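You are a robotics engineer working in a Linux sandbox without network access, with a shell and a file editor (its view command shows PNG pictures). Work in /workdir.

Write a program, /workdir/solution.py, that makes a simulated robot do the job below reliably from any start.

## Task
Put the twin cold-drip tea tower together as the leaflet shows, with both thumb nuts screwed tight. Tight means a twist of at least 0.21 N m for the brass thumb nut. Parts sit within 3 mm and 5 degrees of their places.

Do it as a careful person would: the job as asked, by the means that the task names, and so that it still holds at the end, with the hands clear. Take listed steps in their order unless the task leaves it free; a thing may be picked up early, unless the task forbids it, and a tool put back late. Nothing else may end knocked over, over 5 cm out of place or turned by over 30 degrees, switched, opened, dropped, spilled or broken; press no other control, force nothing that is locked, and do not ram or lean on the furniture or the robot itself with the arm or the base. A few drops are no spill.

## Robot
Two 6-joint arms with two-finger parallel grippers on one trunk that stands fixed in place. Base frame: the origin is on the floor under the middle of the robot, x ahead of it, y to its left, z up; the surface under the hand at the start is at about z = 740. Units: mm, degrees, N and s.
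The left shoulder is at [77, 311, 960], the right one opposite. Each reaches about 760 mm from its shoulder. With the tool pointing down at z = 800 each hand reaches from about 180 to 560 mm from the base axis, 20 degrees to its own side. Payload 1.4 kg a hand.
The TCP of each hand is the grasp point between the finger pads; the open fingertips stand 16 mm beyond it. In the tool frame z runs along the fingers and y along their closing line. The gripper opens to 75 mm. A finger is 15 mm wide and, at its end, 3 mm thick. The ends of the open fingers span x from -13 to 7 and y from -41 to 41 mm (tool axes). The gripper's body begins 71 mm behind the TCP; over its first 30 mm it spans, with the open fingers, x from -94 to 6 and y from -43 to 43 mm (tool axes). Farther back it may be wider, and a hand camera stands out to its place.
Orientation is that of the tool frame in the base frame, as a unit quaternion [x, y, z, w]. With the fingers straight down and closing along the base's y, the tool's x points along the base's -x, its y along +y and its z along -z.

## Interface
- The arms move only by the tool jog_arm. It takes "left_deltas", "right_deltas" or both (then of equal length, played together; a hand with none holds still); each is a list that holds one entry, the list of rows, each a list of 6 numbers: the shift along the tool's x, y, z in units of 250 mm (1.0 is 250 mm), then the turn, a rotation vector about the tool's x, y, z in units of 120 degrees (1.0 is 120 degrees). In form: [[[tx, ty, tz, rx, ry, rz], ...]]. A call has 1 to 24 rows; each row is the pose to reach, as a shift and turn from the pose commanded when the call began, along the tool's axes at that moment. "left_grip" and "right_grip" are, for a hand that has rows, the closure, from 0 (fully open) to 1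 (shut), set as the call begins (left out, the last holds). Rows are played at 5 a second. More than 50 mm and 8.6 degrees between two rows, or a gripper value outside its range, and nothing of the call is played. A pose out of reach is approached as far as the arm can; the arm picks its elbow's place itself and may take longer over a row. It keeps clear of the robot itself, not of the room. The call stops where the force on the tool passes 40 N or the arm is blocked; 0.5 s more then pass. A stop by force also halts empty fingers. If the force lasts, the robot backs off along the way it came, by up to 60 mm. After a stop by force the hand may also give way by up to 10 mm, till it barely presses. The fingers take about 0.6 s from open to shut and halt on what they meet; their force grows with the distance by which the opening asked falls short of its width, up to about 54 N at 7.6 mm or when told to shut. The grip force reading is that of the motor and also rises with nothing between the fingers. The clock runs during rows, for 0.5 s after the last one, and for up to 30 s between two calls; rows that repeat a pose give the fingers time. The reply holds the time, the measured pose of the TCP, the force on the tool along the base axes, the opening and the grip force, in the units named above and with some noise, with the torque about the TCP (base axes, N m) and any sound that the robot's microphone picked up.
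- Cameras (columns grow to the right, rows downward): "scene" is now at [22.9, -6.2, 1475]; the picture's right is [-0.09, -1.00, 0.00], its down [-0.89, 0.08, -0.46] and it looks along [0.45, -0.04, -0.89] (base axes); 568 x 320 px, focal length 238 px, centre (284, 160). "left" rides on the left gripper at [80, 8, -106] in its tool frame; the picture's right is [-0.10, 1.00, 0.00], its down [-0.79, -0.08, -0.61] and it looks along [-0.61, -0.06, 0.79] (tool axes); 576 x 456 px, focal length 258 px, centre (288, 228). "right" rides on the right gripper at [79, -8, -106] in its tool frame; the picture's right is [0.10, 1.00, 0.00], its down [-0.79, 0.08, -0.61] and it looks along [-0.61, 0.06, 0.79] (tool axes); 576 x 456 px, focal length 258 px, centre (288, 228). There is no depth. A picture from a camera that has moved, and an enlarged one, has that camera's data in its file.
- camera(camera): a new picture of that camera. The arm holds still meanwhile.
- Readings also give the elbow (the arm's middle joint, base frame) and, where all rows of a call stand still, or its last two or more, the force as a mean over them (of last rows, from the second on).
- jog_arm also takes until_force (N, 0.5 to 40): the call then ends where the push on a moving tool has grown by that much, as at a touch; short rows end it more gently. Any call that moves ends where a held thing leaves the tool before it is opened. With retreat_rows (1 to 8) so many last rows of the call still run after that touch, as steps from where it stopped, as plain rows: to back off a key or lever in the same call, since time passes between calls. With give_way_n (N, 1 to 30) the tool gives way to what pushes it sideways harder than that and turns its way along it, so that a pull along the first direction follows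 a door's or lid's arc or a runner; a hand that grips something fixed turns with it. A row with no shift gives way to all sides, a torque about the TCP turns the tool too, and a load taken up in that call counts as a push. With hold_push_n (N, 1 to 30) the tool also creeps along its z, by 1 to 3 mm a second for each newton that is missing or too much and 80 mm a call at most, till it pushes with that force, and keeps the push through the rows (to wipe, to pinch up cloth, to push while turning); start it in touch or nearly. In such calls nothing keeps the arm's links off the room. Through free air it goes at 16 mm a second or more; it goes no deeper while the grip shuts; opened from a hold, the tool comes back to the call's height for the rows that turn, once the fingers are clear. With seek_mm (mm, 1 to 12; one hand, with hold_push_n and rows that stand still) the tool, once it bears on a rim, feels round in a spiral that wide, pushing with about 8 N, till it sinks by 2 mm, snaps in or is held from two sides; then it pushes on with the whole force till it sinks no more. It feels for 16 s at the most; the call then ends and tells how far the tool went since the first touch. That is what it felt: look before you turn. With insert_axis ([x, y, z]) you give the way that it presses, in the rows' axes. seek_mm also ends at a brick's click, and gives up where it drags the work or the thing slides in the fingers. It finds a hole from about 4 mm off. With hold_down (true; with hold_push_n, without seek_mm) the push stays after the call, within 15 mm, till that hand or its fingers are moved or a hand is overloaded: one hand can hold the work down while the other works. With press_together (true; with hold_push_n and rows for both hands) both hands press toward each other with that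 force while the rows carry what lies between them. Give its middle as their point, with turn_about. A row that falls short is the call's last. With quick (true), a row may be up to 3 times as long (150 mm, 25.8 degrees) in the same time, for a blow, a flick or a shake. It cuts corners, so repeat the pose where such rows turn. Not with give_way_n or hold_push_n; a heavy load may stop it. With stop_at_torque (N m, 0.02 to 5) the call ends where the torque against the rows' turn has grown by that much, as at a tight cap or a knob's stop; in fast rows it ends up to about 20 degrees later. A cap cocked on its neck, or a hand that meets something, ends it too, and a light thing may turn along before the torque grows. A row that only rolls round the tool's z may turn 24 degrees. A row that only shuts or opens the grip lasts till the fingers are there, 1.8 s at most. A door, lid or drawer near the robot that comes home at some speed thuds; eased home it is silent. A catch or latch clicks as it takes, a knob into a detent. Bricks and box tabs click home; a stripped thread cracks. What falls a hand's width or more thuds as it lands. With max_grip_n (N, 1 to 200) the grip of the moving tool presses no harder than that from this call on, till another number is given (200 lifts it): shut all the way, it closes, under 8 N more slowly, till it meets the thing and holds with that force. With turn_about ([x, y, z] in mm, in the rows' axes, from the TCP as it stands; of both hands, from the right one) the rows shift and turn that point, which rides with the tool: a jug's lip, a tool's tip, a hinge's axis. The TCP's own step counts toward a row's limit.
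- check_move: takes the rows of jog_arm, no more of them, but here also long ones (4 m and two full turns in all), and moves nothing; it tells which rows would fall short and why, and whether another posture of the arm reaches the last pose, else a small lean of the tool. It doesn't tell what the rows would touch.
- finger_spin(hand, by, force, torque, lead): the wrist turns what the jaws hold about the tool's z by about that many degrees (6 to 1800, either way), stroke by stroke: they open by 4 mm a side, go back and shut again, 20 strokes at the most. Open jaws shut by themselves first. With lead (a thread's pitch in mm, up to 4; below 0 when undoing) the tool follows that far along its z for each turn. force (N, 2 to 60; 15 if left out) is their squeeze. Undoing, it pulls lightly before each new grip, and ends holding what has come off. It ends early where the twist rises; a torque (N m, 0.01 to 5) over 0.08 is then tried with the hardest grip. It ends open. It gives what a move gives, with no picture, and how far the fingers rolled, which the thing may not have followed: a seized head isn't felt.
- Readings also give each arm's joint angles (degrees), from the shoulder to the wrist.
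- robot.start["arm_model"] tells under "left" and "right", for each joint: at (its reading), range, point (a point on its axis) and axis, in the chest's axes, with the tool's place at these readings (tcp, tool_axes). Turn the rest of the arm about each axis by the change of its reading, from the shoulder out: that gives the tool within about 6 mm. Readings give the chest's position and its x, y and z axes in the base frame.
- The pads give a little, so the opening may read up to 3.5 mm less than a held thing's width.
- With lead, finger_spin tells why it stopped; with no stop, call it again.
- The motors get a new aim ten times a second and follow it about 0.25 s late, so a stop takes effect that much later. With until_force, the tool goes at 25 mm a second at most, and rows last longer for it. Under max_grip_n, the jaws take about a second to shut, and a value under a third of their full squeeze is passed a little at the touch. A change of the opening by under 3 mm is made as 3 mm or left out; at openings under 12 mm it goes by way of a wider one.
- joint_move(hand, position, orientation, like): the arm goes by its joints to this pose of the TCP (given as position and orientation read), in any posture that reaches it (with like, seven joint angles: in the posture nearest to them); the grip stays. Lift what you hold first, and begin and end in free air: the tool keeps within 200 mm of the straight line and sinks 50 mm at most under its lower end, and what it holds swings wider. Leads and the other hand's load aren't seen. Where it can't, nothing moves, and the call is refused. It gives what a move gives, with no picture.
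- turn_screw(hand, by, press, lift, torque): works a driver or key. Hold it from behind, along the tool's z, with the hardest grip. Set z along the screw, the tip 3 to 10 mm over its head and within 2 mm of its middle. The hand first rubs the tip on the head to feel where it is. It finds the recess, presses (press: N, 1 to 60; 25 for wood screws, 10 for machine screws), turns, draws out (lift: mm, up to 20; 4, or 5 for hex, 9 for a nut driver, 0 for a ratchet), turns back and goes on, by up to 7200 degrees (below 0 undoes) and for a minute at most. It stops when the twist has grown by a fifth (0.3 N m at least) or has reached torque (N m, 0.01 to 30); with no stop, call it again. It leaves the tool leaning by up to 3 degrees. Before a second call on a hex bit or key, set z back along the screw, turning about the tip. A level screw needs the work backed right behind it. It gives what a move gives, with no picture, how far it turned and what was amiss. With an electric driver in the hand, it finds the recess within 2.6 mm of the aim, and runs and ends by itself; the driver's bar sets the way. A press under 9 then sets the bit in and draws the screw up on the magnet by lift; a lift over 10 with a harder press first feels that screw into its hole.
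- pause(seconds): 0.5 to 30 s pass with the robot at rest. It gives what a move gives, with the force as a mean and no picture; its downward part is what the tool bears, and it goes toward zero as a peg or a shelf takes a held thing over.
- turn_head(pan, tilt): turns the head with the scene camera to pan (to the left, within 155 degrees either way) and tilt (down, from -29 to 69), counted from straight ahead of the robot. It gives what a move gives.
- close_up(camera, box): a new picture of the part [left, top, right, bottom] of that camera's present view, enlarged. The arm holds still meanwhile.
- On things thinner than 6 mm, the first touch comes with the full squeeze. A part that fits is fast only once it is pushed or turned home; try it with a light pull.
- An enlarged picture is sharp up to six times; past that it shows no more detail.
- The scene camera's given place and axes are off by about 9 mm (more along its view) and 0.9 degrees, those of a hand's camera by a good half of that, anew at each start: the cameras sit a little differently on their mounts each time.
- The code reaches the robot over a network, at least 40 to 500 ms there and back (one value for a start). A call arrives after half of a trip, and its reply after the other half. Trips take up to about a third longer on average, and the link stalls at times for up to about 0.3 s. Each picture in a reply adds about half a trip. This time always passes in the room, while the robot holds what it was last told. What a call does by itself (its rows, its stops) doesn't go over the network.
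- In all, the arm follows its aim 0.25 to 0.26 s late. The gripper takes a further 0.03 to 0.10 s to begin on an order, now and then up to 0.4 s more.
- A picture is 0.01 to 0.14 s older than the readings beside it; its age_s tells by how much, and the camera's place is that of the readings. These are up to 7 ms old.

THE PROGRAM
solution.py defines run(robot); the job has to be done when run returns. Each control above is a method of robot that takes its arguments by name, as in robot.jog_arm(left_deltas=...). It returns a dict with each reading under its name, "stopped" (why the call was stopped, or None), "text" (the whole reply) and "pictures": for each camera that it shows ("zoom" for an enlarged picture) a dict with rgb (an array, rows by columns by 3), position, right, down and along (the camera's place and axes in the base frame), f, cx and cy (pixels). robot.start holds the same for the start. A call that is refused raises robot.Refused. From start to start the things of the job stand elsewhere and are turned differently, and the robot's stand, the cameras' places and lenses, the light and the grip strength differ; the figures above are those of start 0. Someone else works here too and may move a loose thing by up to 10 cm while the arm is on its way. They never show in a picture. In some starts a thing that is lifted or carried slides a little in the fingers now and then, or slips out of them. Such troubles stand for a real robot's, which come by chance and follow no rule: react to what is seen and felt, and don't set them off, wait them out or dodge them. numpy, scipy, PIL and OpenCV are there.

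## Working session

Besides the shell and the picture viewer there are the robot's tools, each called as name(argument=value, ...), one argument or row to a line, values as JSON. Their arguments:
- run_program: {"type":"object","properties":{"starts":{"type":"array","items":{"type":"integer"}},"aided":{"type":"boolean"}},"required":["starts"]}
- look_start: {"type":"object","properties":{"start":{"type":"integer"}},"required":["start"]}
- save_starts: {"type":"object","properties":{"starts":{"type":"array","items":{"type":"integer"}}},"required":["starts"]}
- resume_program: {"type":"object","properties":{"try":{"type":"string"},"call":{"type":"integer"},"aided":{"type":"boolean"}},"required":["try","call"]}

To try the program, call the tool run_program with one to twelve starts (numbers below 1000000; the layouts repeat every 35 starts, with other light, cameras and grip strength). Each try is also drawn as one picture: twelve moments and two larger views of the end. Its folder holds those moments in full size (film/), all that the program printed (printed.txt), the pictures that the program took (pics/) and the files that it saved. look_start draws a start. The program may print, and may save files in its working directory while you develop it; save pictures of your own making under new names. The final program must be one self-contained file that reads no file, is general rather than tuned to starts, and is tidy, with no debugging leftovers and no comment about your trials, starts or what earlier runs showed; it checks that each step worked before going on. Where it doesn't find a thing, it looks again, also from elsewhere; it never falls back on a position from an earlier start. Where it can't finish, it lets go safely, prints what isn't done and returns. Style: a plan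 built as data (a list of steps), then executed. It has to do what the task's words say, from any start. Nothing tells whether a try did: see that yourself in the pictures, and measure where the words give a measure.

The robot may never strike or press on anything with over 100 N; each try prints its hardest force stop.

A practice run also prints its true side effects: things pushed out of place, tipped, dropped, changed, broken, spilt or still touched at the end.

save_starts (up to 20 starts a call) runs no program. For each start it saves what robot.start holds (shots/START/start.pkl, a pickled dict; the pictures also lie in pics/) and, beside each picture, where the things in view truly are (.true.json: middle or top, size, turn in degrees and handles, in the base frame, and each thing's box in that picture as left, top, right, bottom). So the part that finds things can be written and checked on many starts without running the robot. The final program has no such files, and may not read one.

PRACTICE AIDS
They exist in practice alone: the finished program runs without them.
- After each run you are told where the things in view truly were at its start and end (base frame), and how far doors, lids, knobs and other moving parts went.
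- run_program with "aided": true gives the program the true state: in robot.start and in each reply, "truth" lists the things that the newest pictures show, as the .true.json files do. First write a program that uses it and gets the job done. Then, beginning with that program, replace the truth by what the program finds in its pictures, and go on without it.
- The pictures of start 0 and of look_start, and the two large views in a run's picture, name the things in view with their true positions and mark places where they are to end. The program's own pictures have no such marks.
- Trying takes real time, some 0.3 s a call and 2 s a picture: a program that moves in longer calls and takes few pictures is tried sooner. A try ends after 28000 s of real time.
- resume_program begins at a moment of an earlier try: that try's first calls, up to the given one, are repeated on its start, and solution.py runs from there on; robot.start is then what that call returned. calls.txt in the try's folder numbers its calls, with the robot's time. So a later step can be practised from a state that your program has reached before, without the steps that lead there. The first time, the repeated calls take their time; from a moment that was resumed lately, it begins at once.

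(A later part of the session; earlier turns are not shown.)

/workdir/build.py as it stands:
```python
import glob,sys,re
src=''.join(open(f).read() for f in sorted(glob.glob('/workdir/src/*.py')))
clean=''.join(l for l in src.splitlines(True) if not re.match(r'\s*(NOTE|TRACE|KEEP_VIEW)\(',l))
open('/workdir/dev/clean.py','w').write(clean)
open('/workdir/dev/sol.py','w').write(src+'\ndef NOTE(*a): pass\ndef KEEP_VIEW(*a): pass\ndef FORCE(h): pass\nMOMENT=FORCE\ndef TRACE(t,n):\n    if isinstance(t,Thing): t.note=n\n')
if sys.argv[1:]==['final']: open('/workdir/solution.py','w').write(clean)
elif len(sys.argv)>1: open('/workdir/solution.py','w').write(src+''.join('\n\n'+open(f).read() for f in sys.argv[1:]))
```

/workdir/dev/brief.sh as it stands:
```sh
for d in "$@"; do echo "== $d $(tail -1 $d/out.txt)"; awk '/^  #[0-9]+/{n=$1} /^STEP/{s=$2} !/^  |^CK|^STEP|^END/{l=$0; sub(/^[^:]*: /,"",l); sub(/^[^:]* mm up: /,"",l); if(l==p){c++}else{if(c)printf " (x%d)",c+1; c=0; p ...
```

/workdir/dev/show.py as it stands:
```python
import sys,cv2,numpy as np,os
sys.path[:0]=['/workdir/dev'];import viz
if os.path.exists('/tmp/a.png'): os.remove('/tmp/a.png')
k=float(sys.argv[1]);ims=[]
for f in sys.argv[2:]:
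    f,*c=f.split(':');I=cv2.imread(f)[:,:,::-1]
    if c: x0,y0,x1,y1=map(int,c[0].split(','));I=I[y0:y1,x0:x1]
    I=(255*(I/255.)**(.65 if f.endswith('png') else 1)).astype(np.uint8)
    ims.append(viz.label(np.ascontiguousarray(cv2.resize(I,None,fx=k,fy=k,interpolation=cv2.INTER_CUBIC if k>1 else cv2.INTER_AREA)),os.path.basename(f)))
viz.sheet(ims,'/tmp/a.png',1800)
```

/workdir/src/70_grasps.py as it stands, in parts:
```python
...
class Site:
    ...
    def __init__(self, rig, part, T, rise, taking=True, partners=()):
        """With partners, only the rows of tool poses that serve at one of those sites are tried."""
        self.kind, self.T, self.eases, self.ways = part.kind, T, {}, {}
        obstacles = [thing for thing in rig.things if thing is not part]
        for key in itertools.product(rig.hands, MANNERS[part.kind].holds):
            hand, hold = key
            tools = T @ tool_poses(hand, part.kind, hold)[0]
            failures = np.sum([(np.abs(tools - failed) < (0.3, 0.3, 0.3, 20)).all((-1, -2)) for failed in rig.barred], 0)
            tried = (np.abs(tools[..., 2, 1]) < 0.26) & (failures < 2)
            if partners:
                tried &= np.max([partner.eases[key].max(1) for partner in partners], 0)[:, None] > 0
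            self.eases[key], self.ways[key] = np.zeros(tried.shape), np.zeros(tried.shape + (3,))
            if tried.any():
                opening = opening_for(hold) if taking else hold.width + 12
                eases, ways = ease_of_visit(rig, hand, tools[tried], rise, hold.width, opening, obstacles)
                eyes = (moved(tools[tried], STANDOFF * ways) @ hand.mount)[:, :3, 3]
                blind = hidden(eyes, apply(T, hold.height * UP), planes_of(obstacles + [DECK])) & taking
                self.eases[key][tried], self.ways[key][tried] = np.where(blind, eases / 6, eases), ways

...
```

View /tmp/a.png

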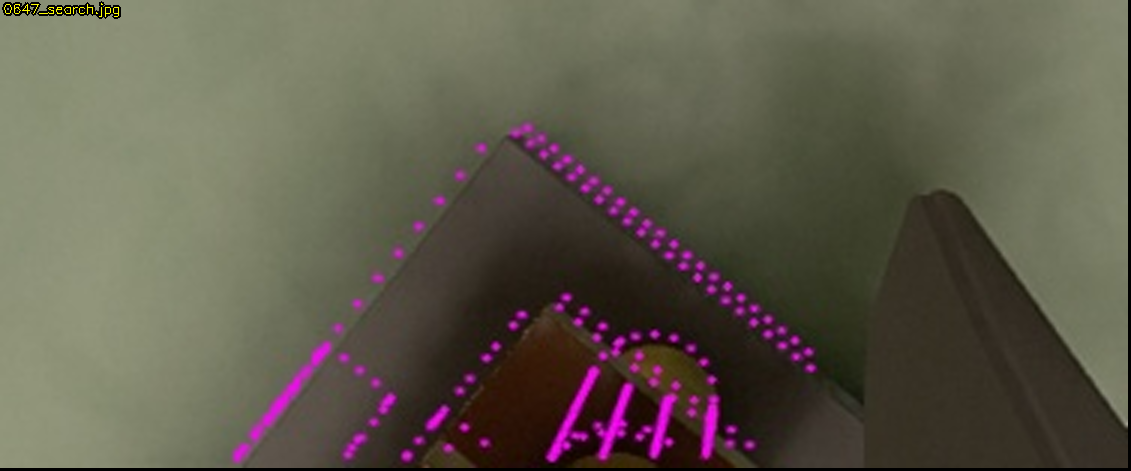

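```bash
cd /workdir; R=runs/039_start354; bash dev/brief.sh $R; ls $R/v | tail -30 | tr '\n' ' '; ls $R/ck*| tr '\n' ' '; grep -n -B12 -A30 "STOP 23" $R/out.txt | grep -v "nudge\|locate" | cut -c1-200 | head -70; python3 dev/show.py 1 $(ls $R/v/*_map.jpg | head -1):0,200,700,660 $(ls $R/v/*_map.jpg | tail -1):0,200,700,660 $(ls $R/v/*_confirm.jpg | tail -1); ls dev | tr '\n' ' '
```

```text
== runs/039_start354 END [#735 t1275 real1534 cpu152 598MB]
  s6 #234 stopped in row 7 (left hand): the held thing left the tool; the commanded pose is now the measured one
  s10 #539 the filter is not seated
  s13 #661 no hand can take the shelf to its place (x2)
  s13 #680 no hand can take the shelf or push it clear (x10)
  s13 #734 GAVE UP
0657_seated.jpg 0657_seated.pkl 0661_confirm.jpg 0661_confirm.pkl 0669_map.jpg 0669_map.pkl 0673_confirm.jpg 0673_confirm.pkl 0680_map.jpg 0680_map.pkl 0686_map.jpg 0686_map.pkl 0692_map.jpg 0692_map.pkl 0698_map.jpg 0698_map.pkl 0704_map.jpg 0704_map.pkl 0710_map.jpg 0710_map.pkl 0716_map.jpg 0716_map.pkl 0722_map.jpg 0722_map.pkl 0728_map.jpg 0728_map.pkl 0734_map.jpg 0734_map.pkl 0735_end.jpg 0735_end.pkl runs/039_start354/ck_0060.pkl runs/039_start354/ck_0100.pkl runs/039_start354/ck_0138.pkl runs/039_start354/ck_0165.pkl runs/039_start354/ck_0224.pkl runs/039_start354/ck_0354.pkl runs/039_start354/ck_0386.pkl runs/039_start354/ck_0426.pkl runs/039_start354/ck_0473.pkl runs/039_start354/ck_0586.pkl runs/039_start354/ck_0622.pkl runs/039_start354/ck_0657.pkl 237-  #224 seated TW:0.91/80 fl:0.95/188 | TW:0.84/339 fl:0.00/0
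238-  #224 seated 0.75 0.59 [0.39 -0.55 0.59 0.15 -0.05 -0]
239-CK done 5 [#224 t409 real465 cpu39 245MB]
240-STEP 6 fit part: shelf at 0 mm along, 122 mm up
241-  #224 grasp left 8.23 4.73 [331.6 418.5 747.13] [14 56 6] 0.00 [0 -0 20] [245 0 740]
244-  #230 confirm sh:0.89/153 | sh:0.90/150
245-  #230 confirmed [-2.57 1.49 0.27 0.06 0.22 -0.02]
246-  #231    flipped False
247-  #233 at grasp [-0.97 -0.59 0.73 0.11 0.01 0.15]
248-  #234 shut [-0.63 -0.23 1.06 0.11 0.01 0.15] 55.30
249:   STOP 235 jog_arm stopped in row 7 (left hand): the held thing left the tool; the commanded pose is now the measured one
250-   TEXT 235 ['stopped in row 7 (left hand): the held thing left the tool; the commanded pose is now the measured one']
251-fit part: shelf at 0 mm along, 122 mm up: stopped in row 7 (left hand): the held thing left the tool; the commanded pose is now the measured one
252-  #245 tower 2 0.84 496 [0.23 -0.61 0 0 0 -0.15]
253-  #245 searching {'shelf': 1} [329.84 416.25 775]
254-  #247 found shelf [313.3 412.9 755.55] 19.55 [0.96 1.03 226] 2.21
255-  #248 drag left [4.75 -44.75 0.04] 32 15 392 10.77 0.36 13.63
256-  #248 drag left [-4.75 44.75 -0.04] 32 9 392 11.00 0.69 11.13
257-  #248 drag left [-4.75 44.75 -0.04] 46 9 392 10.67 0.46 13.71
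258-  #248 drag right [4.75 -44.75 0.04] 32 0 392 -101.00 0.00 -99.48
259-  #248 drag right [-4.75 44.75 -0.04] 32 0 392 -101.00 0.00 -95.62
260-  #248 drag right [-4.75 44.75 -0.04] 46 0 392 -101.00 0.00 -97.03
263-  #252 confirm sh:0.90/64 | sh:0.95/156
264-  #252 confirmed [-0.01 -0.08 -3.61 0.18 -0.14 0.46]
265-  #253    flipped False
266-  #256 at grasp [0.16 -0.82 -0.54 0.4 0.16 -0.04]
269-  #261 confirm sh:0.94/94 | sh:0.96/139
270-  #261 confirmed [2.7 8.28 -1.02 -0.09 -0.29 7.61]
271-  #261 grasp left -29.60 0.98 [212.5 317.69 752.84] [14 56 6] 40.00 [93.86 0 18.6] [245 0 740]
274-  #264 confirm sh:0.94/113 | sh:0.82/130
275-  #264 confirmed [0.71 0.92 -0.05 0.36 0.11 0.09]
276-  #265    flipped False
277-  #268 at grasp [1.04 1.62 0.23 0.07 -0 -0.09]
278-  #269 shut [1.6 2.11 1.8 -0.17 0.27 -0.6] 55.60
__pycache__ align.py brief.sh ck17.pkl clean.py data.py dims.py dims1.py dims2.py dims3.py e1.py e2.py e3.py e4.py e5.py e6.py ed.py final.py fit1.py fit2.py fit3.py fit4.py fric.py g1.py harness.py kin.py lag.py layouts.txt maps.py mkck.py mont.py off.py par.sh r6.py rect.py resume.txt rig0.py sfm.py show.py sol.py stat_lower.py stiff.py t_cal.py t_calls.py t_find.py t_gauge.py t_head.py t_head2.py t_head3.py t_l11.py t_l11b.py t_lift.py t_lift2.py t_lock.py t_map.py t_nudge.py t_opt.py t_peg.py t_plan.py t_seat.py t_sh.py t_short.py t_short2.py t_sight.py t_stroke.py t_survey.py t_vp.py t_why.py t_x.py undef.py viz.py x1.py x2.py x3.py x4.py x5.py x6.py x7.py x8.py x9.py 
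```

View /tmp/a.png

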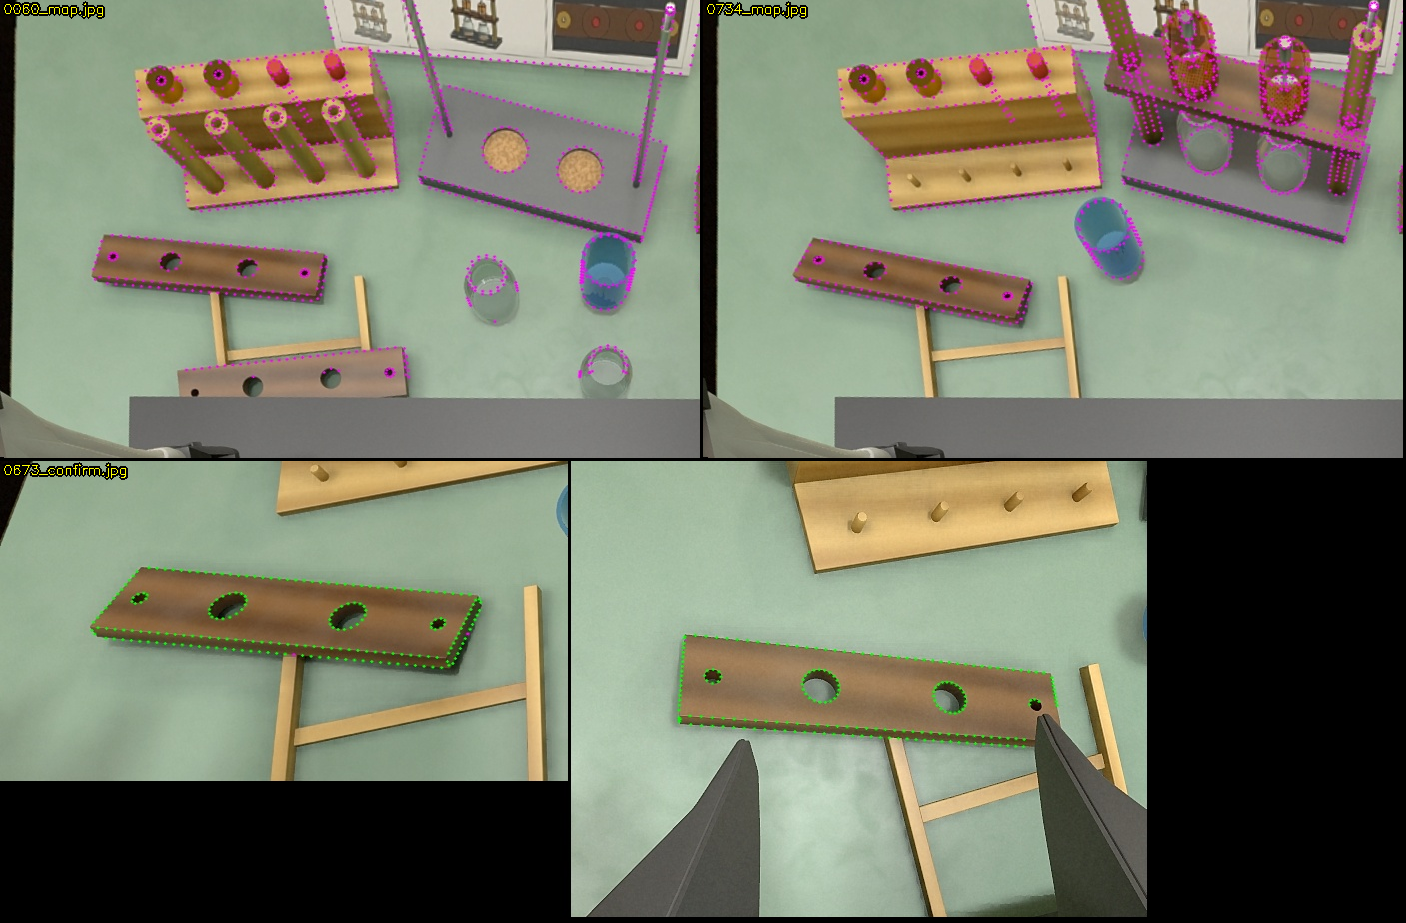

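```bash
cd /workdir; cat dev/off.py | head -70; cat dev/t_opt.py; cat dev/t_find.py | head -50; cat src/10_geometry.py | sed -n 15,108p
```

```text
# offline rig from a checkpoint, and views from stored pickles
import os,sys,pickle,time,glob;sys.path[:0]=['/workdir/dev','/workdir']
import sol
from sol import *
np.set_printoptions(precision=2,suppress=True,linewidth=170)
def rig_of(path):
    st=pickle.load(open(path,'rb'))
    class R: start=st['start']
    rig=Rig(R)
    for k in 'head_lens head_error head_swing lost refuted leads caddy_load barred'.split():
        if k in st: setattr(rig,k,st[k])
    maps=sorted(glob.glob(os.path.dirname(path)+'/v/*_map.pkl'));maps=[m for m in maps if int(os.path.basename(m)[:4])<=st['n']]
    for m in maps[:1]+maps[1:][-1:]: rig.map=TableMap(rig,views_of(rig,m)[0])
    for d in st['things']:
        t=Thing(SHAPES[d['kind']],d['T'],d['kind']);t.__dict__.update(d);rig.things.append(t)
    rig.base=rig.things[st['base']]
    if rig.map: rig.map.look_past(t for t in movable(rig) if t.kind!='shelf')
    for h,d in zip(rig.hands,st['hands']): h.__dict__.update(d);h.held=None if d['held'] is None else rig.things[d['held']]
    if 'trestle' not in st: rig.trestle=trestle_under([Thing(SHAPES[d['kind']],d['T'],d['kind']) for d in pickle.load(open(sorted(glob.glob(os.path.dirname(path)+'/ck_*.pkl'))[0],'rb'))['things'] if d['T'][2,3]<800])
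    return rig
def views_of(rig,path):
    out=[]
    for d in pickle.load(open(path,'rb')):
        v=View(np.ascontiguousarray(cv2.imdecode(d['jpg'],1)[:,:,::-1]),d['f'],d['centre']+.5,d['blockers'])
        v.hand=next((h for h in rig.hands if h.name==d['hand']),None);v.given,v.turn,v.stances=d['given'],d['turn'],dict(zip(rig.hands,d['stances']));v.things=d['things']
        for h in rig.hands: h.q,h.drift=np.array(v.stances[h][0]),v.stances[h][1]
        out.append(v)
    return out
def fmt(a):
    if isinstance(a,(list,tuple,np.ndarray)) and len(a) and not isinstance(a[0],str): return str(np.round(np.array(a,float),2).tolist()).replace(', ',' ').replace('.0 ',' ').replace('.0]',']')
    return '%.2f'%a if isinstance(a,float) else str(a)
def talk(): sol.NOTE=lambda *a:print('  ',*map(fmt,a))
from off import *
rig=rig_of(sys.argv[1]);step=PLAN[int(sys.argv[2])]
seat=seat_of(rig,step);rise=rise_of(step)
def pitch(T): return np.degrees(np.arctan2(np.hypot(*T[:2,2]),-T[2,2]))*np.sign(-T[2,0])
parts=[t for t in rig.loose() if t.kind==step.kind]
def sh(g): return '%s %d@%d ease %.1f merit %.1f -> %s'%(g.hand.name,pitch(g.place),g.place[0,3],g.ease,g.merit,g.target[:2,3])
for p in parts:
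  for T in frames_of(p):
    site=Site(rig,p,T,MANNERS[p.kind].lift);goal=Site(rig,p,seat,rise,False);g=best_grasp(rig,site,goal)
    print(p.T[:3,3],'direct',g and sh(g))
    for o in halts(rig,p,site,goal):
        if o.ease>0: print('   halt merit %.1f ease %.1f'%(o.merit,o.ease),sh(o.grasp),'|',sh(best_grasp(rig,Site(rig,p,o.grasp.target,40),goal)))
from maps import *
sol.DEBUG='-v' in sys.argv
ims=[]
for run in RUNS:
    if len(sys.argv)>2 and run.split('start')[1] not in sys.argv: continue
    s,rig,mk=offline(run);v=mk();t0=time.time();tt=[]
    for k,n in(('leaflet',1),('base',1),('caddy',1),('rack',1),('shelf',2)):
        a=find(rig,v,k,n,calibrated=False);tt.append(time.time()-t0)
        if k=='caddy' and a: rig.things+=[Thing(SHAPES[k],a[0].T@shift(*p),k) for k,*p in CADDY_PLACES]
    big=[t for t in rig.things if t.kind in('leaflet','rack')];first=list(rig.things)
    truth_calibrate(rig,mk,s);TT=rig.things;v=mk();rig.things=[t for t in TT if t.kind in('base','shelf','caddy','spacer')];rig.things+=big;t0=time.time()
    err=[(t.kind,int(min([np.linalg.norm(t.centre()-u.centre()) for u in first if u.kind==t.kind]+[999]))) for t in TT if t.kind in('base','shelf','caddy')]
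    f=Fit(rig)
    for t in big: n=loose_node(f,t,15);f.spot(v,t,n);t.T=f.pose(n)
    for k in('tank','chamber','lid','filter','flask'): find(rig,v,k,2,toppled=k in('tank','chamber'));tt.append(time.time()-t0)
    err+=[(k,int(min([np.linalg.norm(np.array(t['centre'])-u.centre()) for u in rig.things if u.kind==k]+[999]))) for t in truth(s%35) if (k:=t['name'].split()[-1]) in('tank','chamber','lid','filter','flask')]
    print(s,len(first),len([t for t in rig.things if t.kind in('tank','chamber','lid','filter','flask')]),' '.join('%s%d'%(a[:2],b) for a,b in err),np.array(tt).round(1))
    f=Fit(rig);ims.append(label(overlay(f,[f.spot(v,t,f.node(t.T),least=-1) for t in rig.things],.55),str(s)))
sheet(ims,W=1950)
import numpy as np
from scipy.sparse.csgraph import dijkstra
from scipy.spatial import ConvexHull
from scipy.spatial.transform import Rotation

# ---------------------------------------------------------------------------- poses

DEG = np.pi / 180
UP = np.array([0.0, 0.0, 1.0])
TABLE = 740.0


def pose(turn=np.eye(3), at=(0, 0, 0)):
    matrix = np.zeros(np.broadcast_shapes(np.shape(turn)[:-2], np.shape(at)[:-1]) + (4, 4))
    matrix[..., :3, :3], matrix[..., :3, 3], matrix[..., 3, 3] = turn, at, 1
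    return matrix


def shift(x, y, z):
    return pose(at=(x, y, z))


def rotation(vector):
    return cv2.Rodrigues(np.asarray(vector, float))[0]


def spin(axis, angle):
    matrix, a, b = np.zeros(np.shape(angle) + (4, 4)), (axis + 1) % 3, (axis + 2) % 3
    matrix[..., axis, axis] = matrix[..., 3, 3] = 1
    matrix[..., a, a] = matrix[..., b, b] = np.cos(angle)
    matrix[..., b, a], matrix[..., a, b] = np.sin(angle), -np.sin(angle)
    return matrix


def inverse(T):
    back = np.swapaxes(T[..., :3, :3], -1, -2)
    return pose(back, -(back @ T[..., :3, 3:])[..., 0])


def nudge(twist):
    return pose(rotation(twist[3:]), twist[:3])


def twist_of(T):
    return np.r_[T[:3, 3], Rotation.from_matrix(T[:3, :3]).as_rotvec()]


def apply(T, points):
    return np.asarray(points, float) @ np.swapaxes(T[..., :3, :3], -1, -2) + (T[:3, 3] if T.ndim == 2 else T[..., None, :3, 3])


def moved(T, offset):
    return pose(T[..., :3, :3], T[..., :3, 3] + offset)


def blend(A, B, share):
    turn = twist_of(inverse(A) @ B)[3:] * share
    return pose(A[:3, :3] @ rotation(turn), A[:3, 3] + (B[:3, 3] - A[:3, 3]) * share)


def unit(v):
    return v / np.maximum(np.linalg.norm(v, axis=-1, keepdims=True), 1e-9)


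def angle_between(a, b):
    return np.arccos(np.clip(unit(a) @ unit(b), -1, 1))


def turn_onto(a, b):
    """The shortest rotation that takes direction a to direction b."""
    return rotation(unit(np.cross(a, b)) * angle_between(a, b))


def heading(T):
    return np.arctan2(T[1, 0], T[0, 0])


def skew(v):
    return np.array([[0, -v[2], v[1]], [v[2], 0, -v[0]], [-v[1], v[0], 0]])


def distinct(points, gap, count):
    """Indices of up to count points, early ones first, that keep a gap between them."""
    free, kept = np.ones(len(points), bool), []
    while free.any() and len(kept) < count:
        kept.append(free.argmax())
        free &= np.linalg.norm(points - points[kept[-1]], axis=1) > gap
    return kept


def spread(shifts, turns):
    """Standard deviations of a pose (mm, degrees) as a matrix that maps unit noise to a twist."""
    sigma = np.r_[np.broadcast_to(shifts, 3), np.broadcast_to(turns, 3) * DEG]
    return np.diag(sigma)[:, sigma > 0]
```

```bash
cd /workdir; cp -r src old/src_k; python3 - <<'E'
import sys;sys.path[:0]=['dev'];from ed import sub
sub('70_grasps.py',"tried = (np.abs(tools[..., 2, 1]) < 0.26) & (failures < 2)","tried = (np.abs(tools[..., 2, 1]) < (0.6 if part.kind == \"shelf\" else 0.26)) & (failures < 2)")
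E
python3 build.py; cd dev; export OPENBLAS_NUM_THREADS=1; python3 t_opt.py ../runs/039_start354/ck_0657.pkl 13; cat ../src/50_rig.py
```

```text
[311.32 413.24 749.89] direct right 44@125 ease 1.7 merit -21.4 -> [454.39  27.89]
   halt merit -7.3 ease 6.8 left 0@121 ease 6.8 merit -1.3 -> [ 270. -125.] | right 52@4 ease 8.1 merit 17.5 -> [454.39  27.89]


# ---------------------------------------------------------------------------- hands and cameras

FULL_WIDTH, EMPTY = 75.0, 5.0
PARKED = np.array([-100, -10, 105, 80, 90, 0]) * DEG
ROW_SHIFT, ROW_TURN = 44.0, 7.8 * DEG
LAG = np.array([0.2, 0.3, 0.4, 0.45, 0.15, 0.25]) * DEG
MOST_BIAS = np.array([0.9, 1.3, 1.3, 3, 2, 3]) * DEG


class Trouble(Exception):
    """Something did not work as meant."""


class Blocked(Trouble):
    """A move was stopped."""


def camera_pose(picture):
    u, _, v = np.linalg.svd(np.transpose([picture["right"], picture["down"], picture["along"]]))
    return pose(u @ v, picture["position"])


class Hand(Linkage):
    """One arm: what its motors read, what they were last told, and what it holds."""

    def __init__(self, name, start):
        super().__init__(1 if name == "left" else -1)
        self.name, self.q, self.aim, self.drift = name, None, None, 0
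        self.held, self.grip, self.origin = None, None, None
        self.note(start)
        self.aim, self.bias, self.in_step = self.q, np.zeros(6), False
        self.lens, self.eye_error = start["pictures"][name], np.eye(4)
        self.mount = inverse(self.forward(self.q)) @ camera_pose(self.lens)
        self.body, self.fingers = hand_shape(self.side), [finger_shape(side) for side in SIDES]
        self.finger_skins = [finger.skin(8) for finger in self.fingers]
        self.skins = [(link, shape.skin(32), 14) for link, shape in LINK_SHAPES.items()] + [(6, self.body.skin(15), 4)]

    def note(self, reply):
        T = pose(Rotation.from_quat(reply[self.name + "_orientation"]).as_matrix(), reply[self.name + "_position"])
        q = self.backward(T)
        if np.isnan(q).any():
            q = np.delete(reply[self.name + "_joint angles"], 2) * DEG
        if self.q is not None and abs(q[0] - self.q[0]) > 0.06 * DEG:
            self.drift = np.sign(self.aim[0] - q[0])
        self.q, self.width = q, reply[self.name + "_width"]

    def tool(self):
        return self.true_frames(self.q, self.drift)[6]

    def wanted(self):
        """The pose that the arm was last meant to take; its aim lies beyond that by the bias."""
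        return self.true_frames(self.aim - self.bias)[6]

    def efforts(self, way):
        """How many rows' worth each step between the postures is."""
        poses = self.forward(way)
        steps = inverse(poses[:-1]) @ poses[1:]
        return np.max([np.linalg.norm(steps[:, :3, 3], axis=1) / ROW_SHIFT, Rotation.from_matrix(steps[:, :3, :3]).magnitude() / ROW_TURN,
                       np.abs(np.diff(way, axis=0)).max(1) / (12 * DEG)], 0)

    def eye(self):
        return self.tool() @ self.mount @ self.eye_error

    def parts(self):
        frames = self.true_frames(self.q, self.drift)
        return ([Thing(shape, frames[link]) for link, shape in LINK_SHAPES.items()] + [Thing(self.body, frames[6])]
                + [Thing(finger, frames[6] @ shift(0, side * self.width / 2, 0)) for side, finger in zip(SIDES, self.fingers)])

    def load(self):
        return apply(self.grip, self.held.shape.skin(12)) if self.held else None

    def points(self, q, width, load=None):
        """Points on the arm's surface at each posture, and the extra room that each is to be given."""
        frames = self.true_frames(q).astype(np.float32)
        skins = self.skins + [(6, skin + (0, side * width / 2, 0), 0) for side, skin in zip(SIDES, self.finger_skins)]
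        if load is not None:
            skins = skins + [(6, load, 0)]
        points = np.concatenate([apply(frames[:, link], skin).astype(np.float32) for link, skin, _ in skins], 1)
        return points, np.concatenate([np.full(len(skin), room, np.float32) for _, skin, room in skins])


def clearance(points, extra, things, enough, floor=-np.inf):
    """For each set of points, its least distance from the things and the floor, up to what is enough."""
    gaps = np.minimum(points[..., 2] - floor - extra, enough)
    flat, flat_gaps, flat_extra = points.reshape(-1, 3), gaps.reshape(-1), np.tile(extra, len(points))
    x, y, z = np.ascontiguousarray(flat.T)
    for thing in things:
        corners = thing.corners()
        low, high = corners.min(0) - enough - 14, corners.max(0) + enough + 14
        near = np.flatnonzero((z < high[2]) & (y > low[1]) & (y < high[1]) & (x > low[0]) & (x < high[0]))
        if len(near):
            planes, local = thing.planes().astype(np.float32), flat[near].T
            depth = np.min([(solid[:, :3] @ local + solid[:, 3:]).max(0) for solid in planes], 0)
            flat_gaps[near] = np.minimum(flat_gaps[near], depth - flat_extra[near])
    return gaps.min(1)


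class Rig:
    """The robot's controls, in calibrated terms, and the things known to be around it."""

    def __init__(self, robot):
        self.robot, self.things, self.fences, self.base, self.map = robot, [], [], None, None
        self.lost, self.refuted, self.barred, self.leads, self.caddy_load, self.trestle = set(), [], [], [], [], []
        self.random, self.variety = np.random.default_rng(0), 0.0
        self.hands = [Hand(name, robot.start) for name in ("left", "right")]
        self.head_lens, self.head_error, self.head_swing = robot.start["pictures"]["scene"], np.eye(4), np.zeros(6)

    def call(self, control, **arguments):
        try:
            reply = getattr(self.robot, control)(**arguments)
        except self.robot.Refused as refusal:
            raise Trouble(f"{control} was refused: {refusal}") from None
        if "left_position" in reply:
            for hand in self.hands:
                hand.note(reply)
                if hand.held:
                    hand.held.T = hand.tool() @ hand.grip
        return reply

    def play(self, hand, postures, opening=None, **options):
        """Plays one row for each posture. The opening, in mm, is set as the first row begins."""
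        if np.isnan(postures).any():
            raise Trouble(f"a move is out of the {hand.name} arm's reach")
        if not hand.in_step and np.any(postures != hand.aim):
            self.catch_up(hand)
        way = np.vstack([hand.aim, postures])
        postures = np.vstack([np.linspace(a, b, int(0.93 * effort) + 2)[1:] for a, b, effort in zip(way, way[1:], hand.efforts(way))])
        for first in range(0, len(postures), 24):
            part = np.array(postures[first:first + 24])
            steps = inverse(hand.forward(hand.aim)) @ hand.forward(part)
            rows = np.c_[steps[:, :3, 3] / 250, Rotation.from_matrix(steps[:, :3, :3]).as_rotvec() / (120 * DEG)]
            if opening is not None:
                options[hand.name + "_grip"] = float(np.clip(1 - opening / FULL_WIDTH, 0, 1))
            before, hand.aim = hand.aim, part[-1]
            try:
                reply = self.call("jog_arm", **{hand.name + "_deltas": [rows.tolist()]}, **options)
            except Trouble:
                hand.aim = before
                raise
            if reply["stopped"] or "out of reach" in reply["text"] or np.abs(hand.aim - hand.q).max() > 12 * DEG:
                hand.aim, hand.in_step = hand.q, False
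                raise Blocked(reply["stopped"] or f"the {hand.name} arm fell short")
            if hand.held and hand.width < EMPTY:
                raise Trouble(f"the {hand.held.kind} has slipped out of the fingers")
        return reply

    def catch_up(self, hand):
        """Makes the arm's present pose its aim, which is unknown at the start and after a stop. If refused, it is tried again later."""
        T = hand.forward(hand.q)
        hand.aim, hand.bias = hand.q, np.zeros(6)
        with contextlib.suppress(Trouble):
            self.call("joint_move", hand=hand.name, position=T[:3, 3].tolist(),
                      orientation=Rotation.from_matrix(T[:3, :3]).as_quat().tolist(), like=np.insert(hand.q / DEG, 2, 0).tolist())
            hand.in_step = True

    def rows_along(self, hand, way):
        """Postures for rows that follow a dense way and ease off at both of its ends."""
        effort = np.r_[0, np.cumsum(hand.efforts(way) + 1e-9)]
        count = int(effort[-1]) + 3
        speeds = np.minimum(1, 0.35 * np.minimum(np.arange(count) + 1, count - np.arange(count)))
        marks = np.cumsum(speeds) / speeds.sum() * effort[-1]
        return np.transpose([np.interp(marks, effort, angles) for angles in way.T])

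    def swing(self, hand, corners, opening=None):
        """Moves through the postures, straight in joint angles."""
        corners = [hand.aim] + list(corners)
        legs = [self.rows_along(hand, np.linspace(a, b, 30)) for a, b in zip(corners, corners[1:])]
        return self.play(hand, np.vstack(legs), opening)

    def other(self, hand):
        return self.hands[hand is self.hands[0]]

    def holder(self, thing):
        return next((hand for hand in self.hands if hand.held is thing), None)

    def tower(self):
        return [thing for thing in self.things if thing.seat is not None]

    def loose(self):
        return [thing for thing in self.things if thing.seat is None]

    def obstacles(self, hand):
        return [thing for thing in self.things if thing is not hand.held] + self.fences + self.other(hand).parts()

    def room(self, hand, q, width, obstacles, load=None, enough=30):
        """Clearance at each posture; far below zero beyond the joints' range. Gaps to the arm's own body count double."""
        gaps, good = np.full(len(q), -99.0), np.flatnonzero(leeway(q) > 0)
        upper_arm, wrist = Thing(LINK_SHAPES[1], np.eye(4)), len(hand.skins[0][1]) + len(hand.skins[1][1])
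        for first in range(0, len(good), 200):
            chunk = good[first:first + 200]
            points, extra = hand.points(q[chunk], width, load)
            from_shoulder = apply(inverse(hand.true_frames(q[chunk])[:, 1]).astype(np.float32), points[:, wrist:])
            gaps[chunk] = np.min([clearance(points, extra, obstacles, enough, TABLE),
                                  2 * clearance(points[:, wrist:], extra[wrist:] + 2, [DECK, TRUNK], enough / 2),
                                  2 * clearance(from_shoulder, extra[wrist:], [upper_arm], enough / 2)], 0)
        return gaps

    def route(self, hand, goal, width, margin=30):
        """Postures that lead to the goal with room to spare; near a tight end less room will do."""
        obstacles, load = self.obstacles(hand), hand.load()
        ends = np.clip([hand.aim, goal], LIMITS[0] + 1e-3, LIMITS[1] - 1e-3)
        end_rooms, end_places = self.room(hand, ends, width, obstacles, load, margin), hand.forward(ends)[:, :3, 3]

        def free(a, b):
            way = np.linspace(a, b, int(np.abs(b - a).max() / (2 * DEG)) + 3)
            away = np.linalg.norm(hand.forward(way)[:, None, :3, 3] - end_places, axis=2)
            needed = np.minimum((end_rooms - 2 + 0.25 * np.maximum(away - 20, 0)).min(1), margin - 1)
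            return all((self.room(hand, way[k::4], width, obstacles, load, margin) >= needed[k::4]).all() for k in (2, 0, 1, 3))

        if free(*ends):
            return [goal]
        tools = hand.true_frames(ends)[:, 6]
        offsets = [[0, 0, up] - back * T[:3, 2] for T in tools for up in (0, 50, 110, 180, 260) for back in (0, 50, 110)]
        vias = np.vstack([hand.angles_for(moved(np.repeat(tools, 15, 0), offsets)),
                          ends.mean(0) + self.random.normal(size=(150, 6)) * (np.abs(ends[1] - ends[0]) / 2 + 25 * DEG), [PARKED]])
        nodes = np.vstack([ends, vias[self.room(hand, vias, width, obstacles, load, margin) >= min(margin - 1, end_rooms.min())]])
        lengths = np.abs((nodes[:, None] - nodes) * (1.3, 1.3, 1, 0.8, 0.7, 0.6)).max(2) + 0.25
        lengths[0, 1] = lengths[1, 0] = np.inf
        proven = set()
        for _ in range(250):
            before = dijkstra(lengths, indices=1, return_predecessors=True)[1]
            if before[0] < 0:
                break
            chain = [0]
            while chain[-1] != 1:
                chain.append(before[chain[-1]])
            for a, b in zip(chain, chain[1:]):
                if (a, b) not in proven and not free(nodes[a], nodes[b]):
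                    lengths[a, b] = lengths[b, a] = np.inf
                    break
                proven.add((a, b))
            else:
                return list(nodes[chain[1:-1]]) + [goal]
        if margin > 12:
            return self.route(hand, goal, width, margin / 2)
        raise Trouble(f"no free way for the {hand.name} arm")

    def travel(self, hand, goal, opening=None, margin=30):
        if np.abs(goal - hand.aim).max() > 0.1 * DEG or opening is not None:
            self.swing(hand, self.route(hand, goal, max(hand.width, opening or 0), margin), opening)
            hand.bias = np.zeros(6)

    def glide(self, hand, T, pace=10, **options):
        """Moves the tool straight to a pose by about the pace, in mm, for each row."""
        start = hand.wanted()
        twist = twist_of(inverse(start) @ T)
        count = int(max(np.linalg.norm(twist[:3]) / pace, np.linalg.norm(twist[3:]) / (0.3 * pace * DEG))) + 1
        way = hand.angles_for(np.array([blend(start, T, share) for share in np.r_[1:count + 1, count] / count]))
        if leeway(way).min() < -1:
            raise Trouble(f"a straight move is out of the {hand.name} arm's reach")
        return self.play(hand, way + hand.bias, **options)

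    def settle(self, hand, T, back, tolerance, points=((0, 0, 0),), tries=6):
        """Comes up to a pose from behind, again and again, till friction lets the tool's points stop close enough."""
        goal = hand.angles_for(T)
        away = np.clip(7 * (hand.angles_for(moved(T, 2 * back)) - goal), -5 * DEG, 5 * DEG)
        flips = np.where(np.abs(away) < 0.8 * DEG, list(itertools.product((1, -1), repeat=6)), 1)
        aways = flips * np.sign(away) * np.maximum(np.abs(away), 1.2 * DEG)
        away = aways[self.room(hand, goal + aways, hand.width, self.obstacles(hand), hand.load(), 5).argmax()]
        NOTE("   flipped", bool((away != aways[0]).any()))
        if not hand.bias.any():
            hand.bias = -LAG * np.sign(away)
        for attempt in range(tries):
            self.play(hand, goal + hand.bias + np.outer([0.7, 1, 1, 0.75, 0.5, 0.3, 0.13, 0, 0], away))
            misses = apply(hand.tool(), points) - apply(T, points)
            miss = np.linalg.norm(misses - 0.7 * np.outer(misses @ back, back), axis=1).max()
            if miss < tolerance * (1 + 0.15 * attempt):
                break
            hand.bias = np.clip(hand.bias + (0.55 if attempt else 0.8) * np.clip(goal - hand.q, -DEG, DEG), -MOST_BIAS, MOST_BIAS)
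            if attempt and misses.mean(0) @ back > 6:
                raise Blocked(f"something is in the {hand.name} hand's way")

    def set_opening(self, hand, opening, **options):
        self.play(hand, hand.aim[None], opening, **options)

    def turn_head(self, pan, tilt):
        self.call("turn_head", pan=pan, tilt=tilt)
        self.head_lens = self.call("camera", camera="scene")["pictures"]["scene"]

    def eye(self, hand):
        """Pose of a hand's camera, or of the head's for no hand."""
        return hand.eye() if hand else camera_pose(self.head_lens) @ self.head_error

    def pixels(self, hand, points):
        lens, local = hand.lens if hand else self.head_lens, apply(inverse(self.eye(hand)), points)
        return local[:, :2] / np.maximum(local[:, 2:], 1) * lens["f"] + (lens["cx"], lens["cy"])

    def snap(self, hand, box):
        return self.call("close_up", camera=hand.name if hand else "scene", box=[int(v) for v in box])["pictures"]["zoom"]

    def look(self, hand, points=None, border=8):
        """A view from a hand's camera or the head's, enlarged so that the points fill it."""
        size = np.array((hand.lens if hand else self.head_lens)["rgb"].shape[1::-1])
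        pixels = np.array([(0, 0), size]) if points is None else np.clip(self.pixels(hand, points), 0, size)
        span = size * np.clip(((np.ptp(pixels, axis=0) + 2 * border) / size).max(), 1 / 6, 1)
        low = np.clip((pixels.min(0) + pixels.max(0) - span) / 2, 0, size - span)
        picture = self.snap(hand, np.r_[low, low + span].round())
        return self.view(hand, picture["rgb"], picture["f"], (picture["cx"], picture["cy"]), camera_pose(picture))

    def view(self, hand, rgb, f, centre, given, turn=np.eye(4)):
        parts = [DECK] + [part for h in self.hands for part in h.parts()]
        blockers = grown(planes_of(parts), 2 if hand else 4) @ self.eye(hand) @ turn
        view = View(rgb, f, centre, blockers[blockers[..., 3].max(1) > 0])
        view.hand, view.given, view.turn, view.stances = hand, given, turn, {h: (tuple(h.q), h.drift) for h in self.hands}
        return view


class Fit(Adjustment):
    """An adjustment whose cameras ride on the robot. Reaches tell for some things by how many mm they may be off."""

    def __init__(self, rig, reaches=(), calibrated=True):
        super().__init__()
        self.rig, self.reaches, self.jitter = rig, {rig.base: 0.25, **dict(reaches)}, (0.12 if calibrated else 0.06) * DEG
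        self.tools, self.cameras, self.arms, self.anchors = {}, {}, {}, {}
        self.head = self.node(np.eye(4), np.c_[spread(0.6, 0.05), rig.head_swing] if calibrated else spread((7, 7, 11), 0.8))
        for hand in rig.hands:
            root = self.node(hand.trunk @ hand.links[0], spread(0.3, 0.02) if calibrated else spread((12, 4, 4), (0.3, 0.7, 0)))
            eye = self.node(hand.eye_error, spread(0.35, 0.05) if calibrated else spread(2.8, 0.45))
            joints = np.full(6, 0.04) if calibrated else np.array([1.0, 0.4, 0.8, 2.8, 1.5, 1.9])
            self.arms[hand] = root, eye, self.unknowns(6), self.unknowns(6), joints * DEG, FLEX * (0 if calibrated else 0.3)

    def tool(self, hand, view):
        key = hand, view.stances[hand]
        if key not in self.tools:
            root, _, offsets, flexes, offset_sigmas, flex_sigmas = self.arms[hand]
            q, noise = np.array(key[1][0]), self.unknowns(6)
            node, torques = Node(root, inverse(hand.links[0])), hand.weight_torques(q)
            for j, step in enumerate(hand.steps(hand.true_angles(q, key[1][1]))):
                basis = np.outer(np.eye(6)[3 + AXES[j]] * hand.signs[j], [offset_sigmas[j], flex_sigmas[j] * torques[j], self.jitter])
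                node = Node(node, step, np.array([offsets[j], flexes[j], noise[j]]), basis)
            self.tools[key] = Node(node, FLANGE)
        return self.tools[key]

    def camera(self, view):
        if view not in self.cameras:
            if view.hand:
                mount = Node(self.tool(view.hand, view), inverse(view.hand.forward(np.array(view.stances[view.hand][0]))) @ view.given)
                node = under(mount, self.arms[view.hand][1])
            else:
                node = Node(None, view.given @ self.rig.head_error, self.head.columns, self.head.basis)
            self.cameras[view] = Node(node, view.turn)
        return self.cameras[view]

    def anchor(self, thing):
        """The node of a thing, with the freedom that its situation leaves it. A held thing's is in the tool frame."""
        if thing not in self.anchors:
            reach, holder, parent, T = self.reaches.get(thing, 2.0), self.rig.holder(thing), None, thing.T
            about = pose(spin(2, heading(T))[:3, :3], thing.centre())
            if holder:
                about, T, doubts = np.eye(4), holder.grip, spread((reach, 0.7, reach), (0.25 * reach, 1.2 * reach, 0.25 * reach))
            elif thing is self.rig.base:
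                doubts = spread((reach, reach, 0), (0, 0, reach / 3))
            elif thing.seat is not None:
                parent, T = self.anchor(self.rig.base), inverse(self.rig.base.T) @ T
                about, doubts = T, spread(reach / 3, reach / (10 if thing.kind == "shelf" else 3))
                if thing.kind == "nut":
                    doubts = spread((0.2, 0.2, reach / 2), 0)
            elif thing.kind == "shelf":
                doubts = spread((reach, reach, min(reach, 5)), (min(reach, 5), min(reach / 2, 3), reach / 2))
            elif thing.kind in BULKY:
                doubts = spread((reach, reach, 0), (0, 0, reach / 2))
            elif standing(T) and (T[2, 3] < TABLE + 14 or thing.kind == "nut"):
                doubts = spread((reach, reach, min(reach, 3) if thing.kind in ("tank", "chamber") else 0.5), (0.7, 0.7, 0))
            else:
                doubts = spread((reach, reach, min(reach, 2.5)), 1.5 * reach)
            self.anchors[thing] = Node(self.node(about, doubts, parent), inverse(about) @ T)
        return self.anchors[thing]

    def place(self, thing, view):
        holder = self.rig.holder(thing)
        return under(self.tool(holder, view), self.anchor(thing)) if holder else self.anchor(thing)

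    def spot(self, view, thing, **options):
        others = planes_of(t for t in self.rig.things if t is not thing)
        return self.see(view, self.camera(view), self.place(thing, view), thing.shape, others, **options)

    def spot_tower(self, view, without=(), **options):
        """Fits all that is built so far as one shape."""
        shape, built = Shape(), [thing for thing in self.rig.tower() if thing not in without]
        for thing in built:
            shape.join(thing.shape, inverse(self.rig.base.T) @ thing.T)
        others = planes_of(t for t in self.rig.things if t not in built)
        return self.see(view, self.camera(view), self.anchor(self.rig.base), shape, others, slack=0.25, **options)

    def commit(self):
        """Makes the estimate what is known of the things."""
        if self.rig.base in self.anchors:
            change = self.pose(self.anchors[self.rig.base]) @ inverse(self.rig.base.T)
            for thing in self.rig.tower():
                thing.T = change @ thing.T
        for thing, node in self.anchors.items():
            holder, thing.T = self.rig.holder(thing), self.pose(node)
            if holder:
                holder.grip, thing.T = thing.T, holder.tool() @ thing.T

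    def trim_head(self):
        """Takes over what the estimate tells of the head's swing about the base, and leaves that much less doubt of it."""
        rig, k = self.rig, self.head.columns[-1]
        rig.head_error = rig.head_error @ nudge(rig.head_swing * self.x[k])
        rig.head_swing = rig.head_swing * max(self.covariance()[k, k] ** 0.25, 0.06 * DEG / np.linalg.norm(rig.head_swing[3:]))

    def adopt(self):
        """Makes the estimate the robot's calibration."""
        self.rig.head_error = self.rig.head_error @ self.pose(self.head)
        for hand, (root, eye, offsets, flexes, offset_sigmas, flex_sigmas) in self.arms.items():
            hand.trunk, hand.eye_error = self.pose(root) @ inverse(hand.links[0]), self.pose(eye)
            hand.offsets, hand.flex = hand.offsets + offset_sigmas * self.x[offsets], hand.flex + flex_sigmas * self.x[flexes]
```

```bash
cd /workdir; cat dev/harness.py; grep -h "found\|lead " runs/03[3-9]*/out.txt | awk '{n=substr($1,2)+0; if (n>90) print}' | wc -l
```

```text
import pickle,time,os,builtins,sys,traceback,glob,resource
sys.path[:0]=['/workdir/dev','/workdir']
import viz
np.set_printoptions(precision=2,suppress=True,linewidth=200)
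_f=open('out.txt','w');T0=time.time();cv2.setNumThreads(1)
def print(*a): builtins.print(*a,file=_f,flush=True)
class Spy:
    def __init__(s,robot): s.r=robot;s.start=robot.start;s.Refused=robot.Refused;s.log=[('start',{},s.strip(robot.start))];s.n=0;s.t=robot.start.get('t',0);s.seen=[];s.tf=open('truth.txt','w');s.truths(robot.start);s.last=robot.start
    def strip(s,r):
        d=dict(r); d['pictures']={k:{a:b for a,b in v.items() if a!='rgb'} for k,v in r.get('pictures',{}).items()}; return d
    def truths(s,r):
        for t in r.get('truth') or []:
            if not any(o['name']==t['name'] and o['centre']==t['centre'] for o in s.seen[-60:]):
                s.seen.append(t);builtins.print('#%d'%s.n,t['name'],t['centre'],t.get('yaw'),t.get('tilt'),file=s.tf,flush=True)
    def __getattr__(s,name):
        def f(**kw):
            if time.time()-T0>BUDGET: raise RuntimeError('dev budget over')
            s.n+=1;r=getattr(s.r,name)(**kw);s.log.append((name,{k:np.float32(v) if k.endswith('deltas') else v for k,v in kw.items()},s.strip(r)));s.t=r.get('t',s.t);s.truths(r)
            if 'left_moment' in r: s.last=r
            if r.get('stopped'): print('   STOP',s.n,name,r['stopped'])
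            extra=r.get('text','');extra=extra[extra.find('head pan'):].split('\n')[1:] if name=='jog_arm' else []
            if extra: print('   TEXT',s.n,extra)
            return r
        return f
    def save(s): pickle.dump(s.log,open('log.pkl','wb'))
    def stamp(s): return '[#%d t%.0f real%.0f cpu%.0f %dMB]'%(s.n,s.t,time.time()-T0,time.process_time(),resource.getrusage(resource.RUSAGE_SELF).ru_maxrss/1024)
HAND_STATE='q bias aim drift width in_step trunk offsets flex eye_error grip origin'.split()
RIG_STATE='head_lens head_error head_swing lost refuted leads caddy_load barred'.split()
def checkpoint(rig,tag,**extra):
    spy=rig.robot;idx=lambda t:rig.things.index(t) if t in rig.things else None
    st=dict(start=spy.start,t=spy.t,n=spy.n,base=idx(rig.base),extra=extra,**{k:getattr(rig,k) for k in RIG_STATE},
        things=[{k:v for k,v in t.__dict__.items() if k!='shape'} for t in rig.things],hands=[dict({k:getattr(h,k) for k in HAND_STATE},held=idx(h.held)) for h in rig.hands])
    pickle.dump(st,open('ck_%04d.pkl'%spy.n,'wb'));print('CK',tag,spy.stamp())
def restore(spy,path):
    st=pickle.load(open(path,'rb'));spy.start=st['start'];spy.n=st['n'];rig=Rig(spy)
    for k in RIG_STATE:
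        if k in st: setattr(rig,k,st[k])
    maps=sorted(glob.glob(os.path.dirname(path)+'/v/*_map.pkl'));maps=[m for m in maps if int(os.path.basename(m)[:4])<=st['n']]
    for m in maps[:1]+maps[-1:]:
        d=pickle.load(open(m,'rb'))[0];v=View(np.ascontiguousarray(cv2.imdecode(d['jpg'],1)[:,:,::-1]),d['f'],d['centre']+.5,d['blockers']);v.turn=d['turn'];rig.map=TableMap(rig,v)
        os.makedirs('v',exist_ok=True);open('v/'+os.path.basename(m),'wb').write(open(m,'rb').read())
    for d in st['things']:
        t=Thing(SHAPES[d['kind']],d['T'],d['kind']);t.__dict__.update(d);rig.things.append(t)
    rig.base=rig.things[st['base']];rig.map.look_past(t for t in movable(rig) if t.kind!='shelf')
    for h,d in zip(rig.hands,st['hands']): h.__dict__.update(d);h.held=None if d['held'] is None else rig.things[d['held']]
    if 'trestle' not in st: rig.trestle=trestle_under([Thing(SHAPES[d['kind']],d['T'],d['kind']) for d in pickle.load(open(sorted(glob.glob(os.path.dirname(path)+'/ck_*.pkl'))[0],'rb'))['things'] if d['T'][2,3]<800])
    return rig,st['extra']
SPY=[None]
def begin(robot):
    spy=SPY[0]=Spy(robot)
    if robot.start.get('t',0.5)==0 and robot.start.get('pictures'): return Rig(spy),{}
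    return restore(spy,open('/workdir/dev/resume.txt').read().strip())
def fmt(a):
    if isinstance(a,np.ndarray) and a.shape==(6,): a=a/[1,1,1,DEG,DEG,DEG]
    if isinstance(a,(list,tuple,np.ndarray)) and len(a) and not isinstance(a[0],str): return str(np.round(np.array(a,float),2).tolist()).replace(', ',' ').replace('.0 ',' ').replace('.0]',']')
    return '%.2f'%a if isinstance(a,float) else str(a)
def NOTE(*a): print('  #%d'%SPY[0].n,*map(fmt,a))
def FORCE(h): return SPY[0].last[h.name+'_contact_force']
def MOMENT(h): return SPY[0].last[h.name+'_moment']
def packed(rig,v,eye,things): return dict(jpg=cv2.imencode('.jpg',v.rgb[:,:,::-1],[1,97,cv2.IMWRITE_JPEG_SAMPLING_FACTOR,cv2.IMWRITE_JPEG_SAMPLING_FACTOR_444])[1],f=v.f,centre=v.centre,blockers=v.blockers,hand=v.hand and v.hand.name,eye=eye,things=things,given=v.given,turn=v.turn,stances=[v.stances[h] for h in rig.hands])
def KEEP_VIEW(rig,v,name):
    os.makedirs('v',exist_ok=True);n='v/%04d_%s'%(SPY[0].n,name)
    pickle.dump([packed(rig,v,rig.eye(v.hand)@v.turn,[(t.kind,t.T,False) for t in rig.things])],open(n+'.pkl','wb'))
    I=np.ascontiguousarray((255*(v.rgb/255.)**.8).astype(np.uint8));cam=rig.eye(v.hand)@v.turn
    for t in rig.things:
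        P=v.outline(cam,t.shape,t.T,np.zeros((0,FACES,4)),7)[0]
        for p in v.project(apply(inverse(cam)@t.T,P)): cv2.circle(I,(int(p[0]*16),int(p[1]*16)),12,(255,0,255),-1,cv2.LINE_AA,4)
    cv2.imwrite(n+'.jpg',I[:,:,::-1])
def TRACE(fit,name):
    if fit is None: return
    if isinstance(fit,Thing): fit.note=name;return
    views=list(dict.fromkeys(s.view for s in fit.tried))
    NOTE(name,' | '.join(' '.join('%s:%.2f/%d'%(s.kind[:2],s.quality,s.count) for s in fit.tried if s.view is v) for v in views))
    os.makedirs('v',exist_ok=True)
    pickle.dump([packed(fit.rig,v,fit.pose(fit.camera(v)),[(t.kind,fit.pose(fit.place(t,v)) if t in fit.anchors else t.T,t in fit.anchors) for t in fit.rig.things]) for v in views],open('v/%04d_%s.pkl'%(SPY[0].n,name),'wb'))
    viz.sheet([viz.overlay(fit,[s for s in fit.tried if s.view is v],1) for v in views[(name=='calibration'):]],'v/%04d_%s.jpg'%(SPY[0].n,name),1800)
_spot=Fit.spot
def spot(self,view,thing,**k):
    s=_spot(self,view,thing,**k);s.kind=thing.kind;self.__dict__.setdefault('tried',[]).append(s);return s
Fit.spot=spot
_st=Fit.spot_tower
def spot_tower(self,view,*a,**k):
    s=_st(self,view,*a,**k);s.kind='TW';self.__dict__.setdefault('tried',[]).append(s);return s
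Fit.spot_tower=spot_tower
_gather=gather
def gather(rig,view,*a,**k):
    _gather(rig,view,*a,**k);KEEP_VIEW(rig,view,'search' if view.hand else 'map')
def run(robot):
    rig,extra=begin(robot);spy=rig.robot
    try:
        for k in range(extra.get('step',0),LAST):
            print('STEP',k,PLAN[k])
            if not carry_out(rig,PLAN[k]):
                print('GAVE UP');free_hands(rig,PLAN[k]);break
            checkpoint(rig,'done %d'%k,step=k+1)
        else: print('FINISHED')
        for h in rig.hands: rig.travel(h,PARKED)
        KEEP_VIEW(rig,rig.look(None,tower_corners(rig),10),'end')
    except Exception: print(traceback.format_exc())
    finally: spy.save();print('END',spy.stamp())
LAST=len(PLAN);BUDGET=6500
89
```

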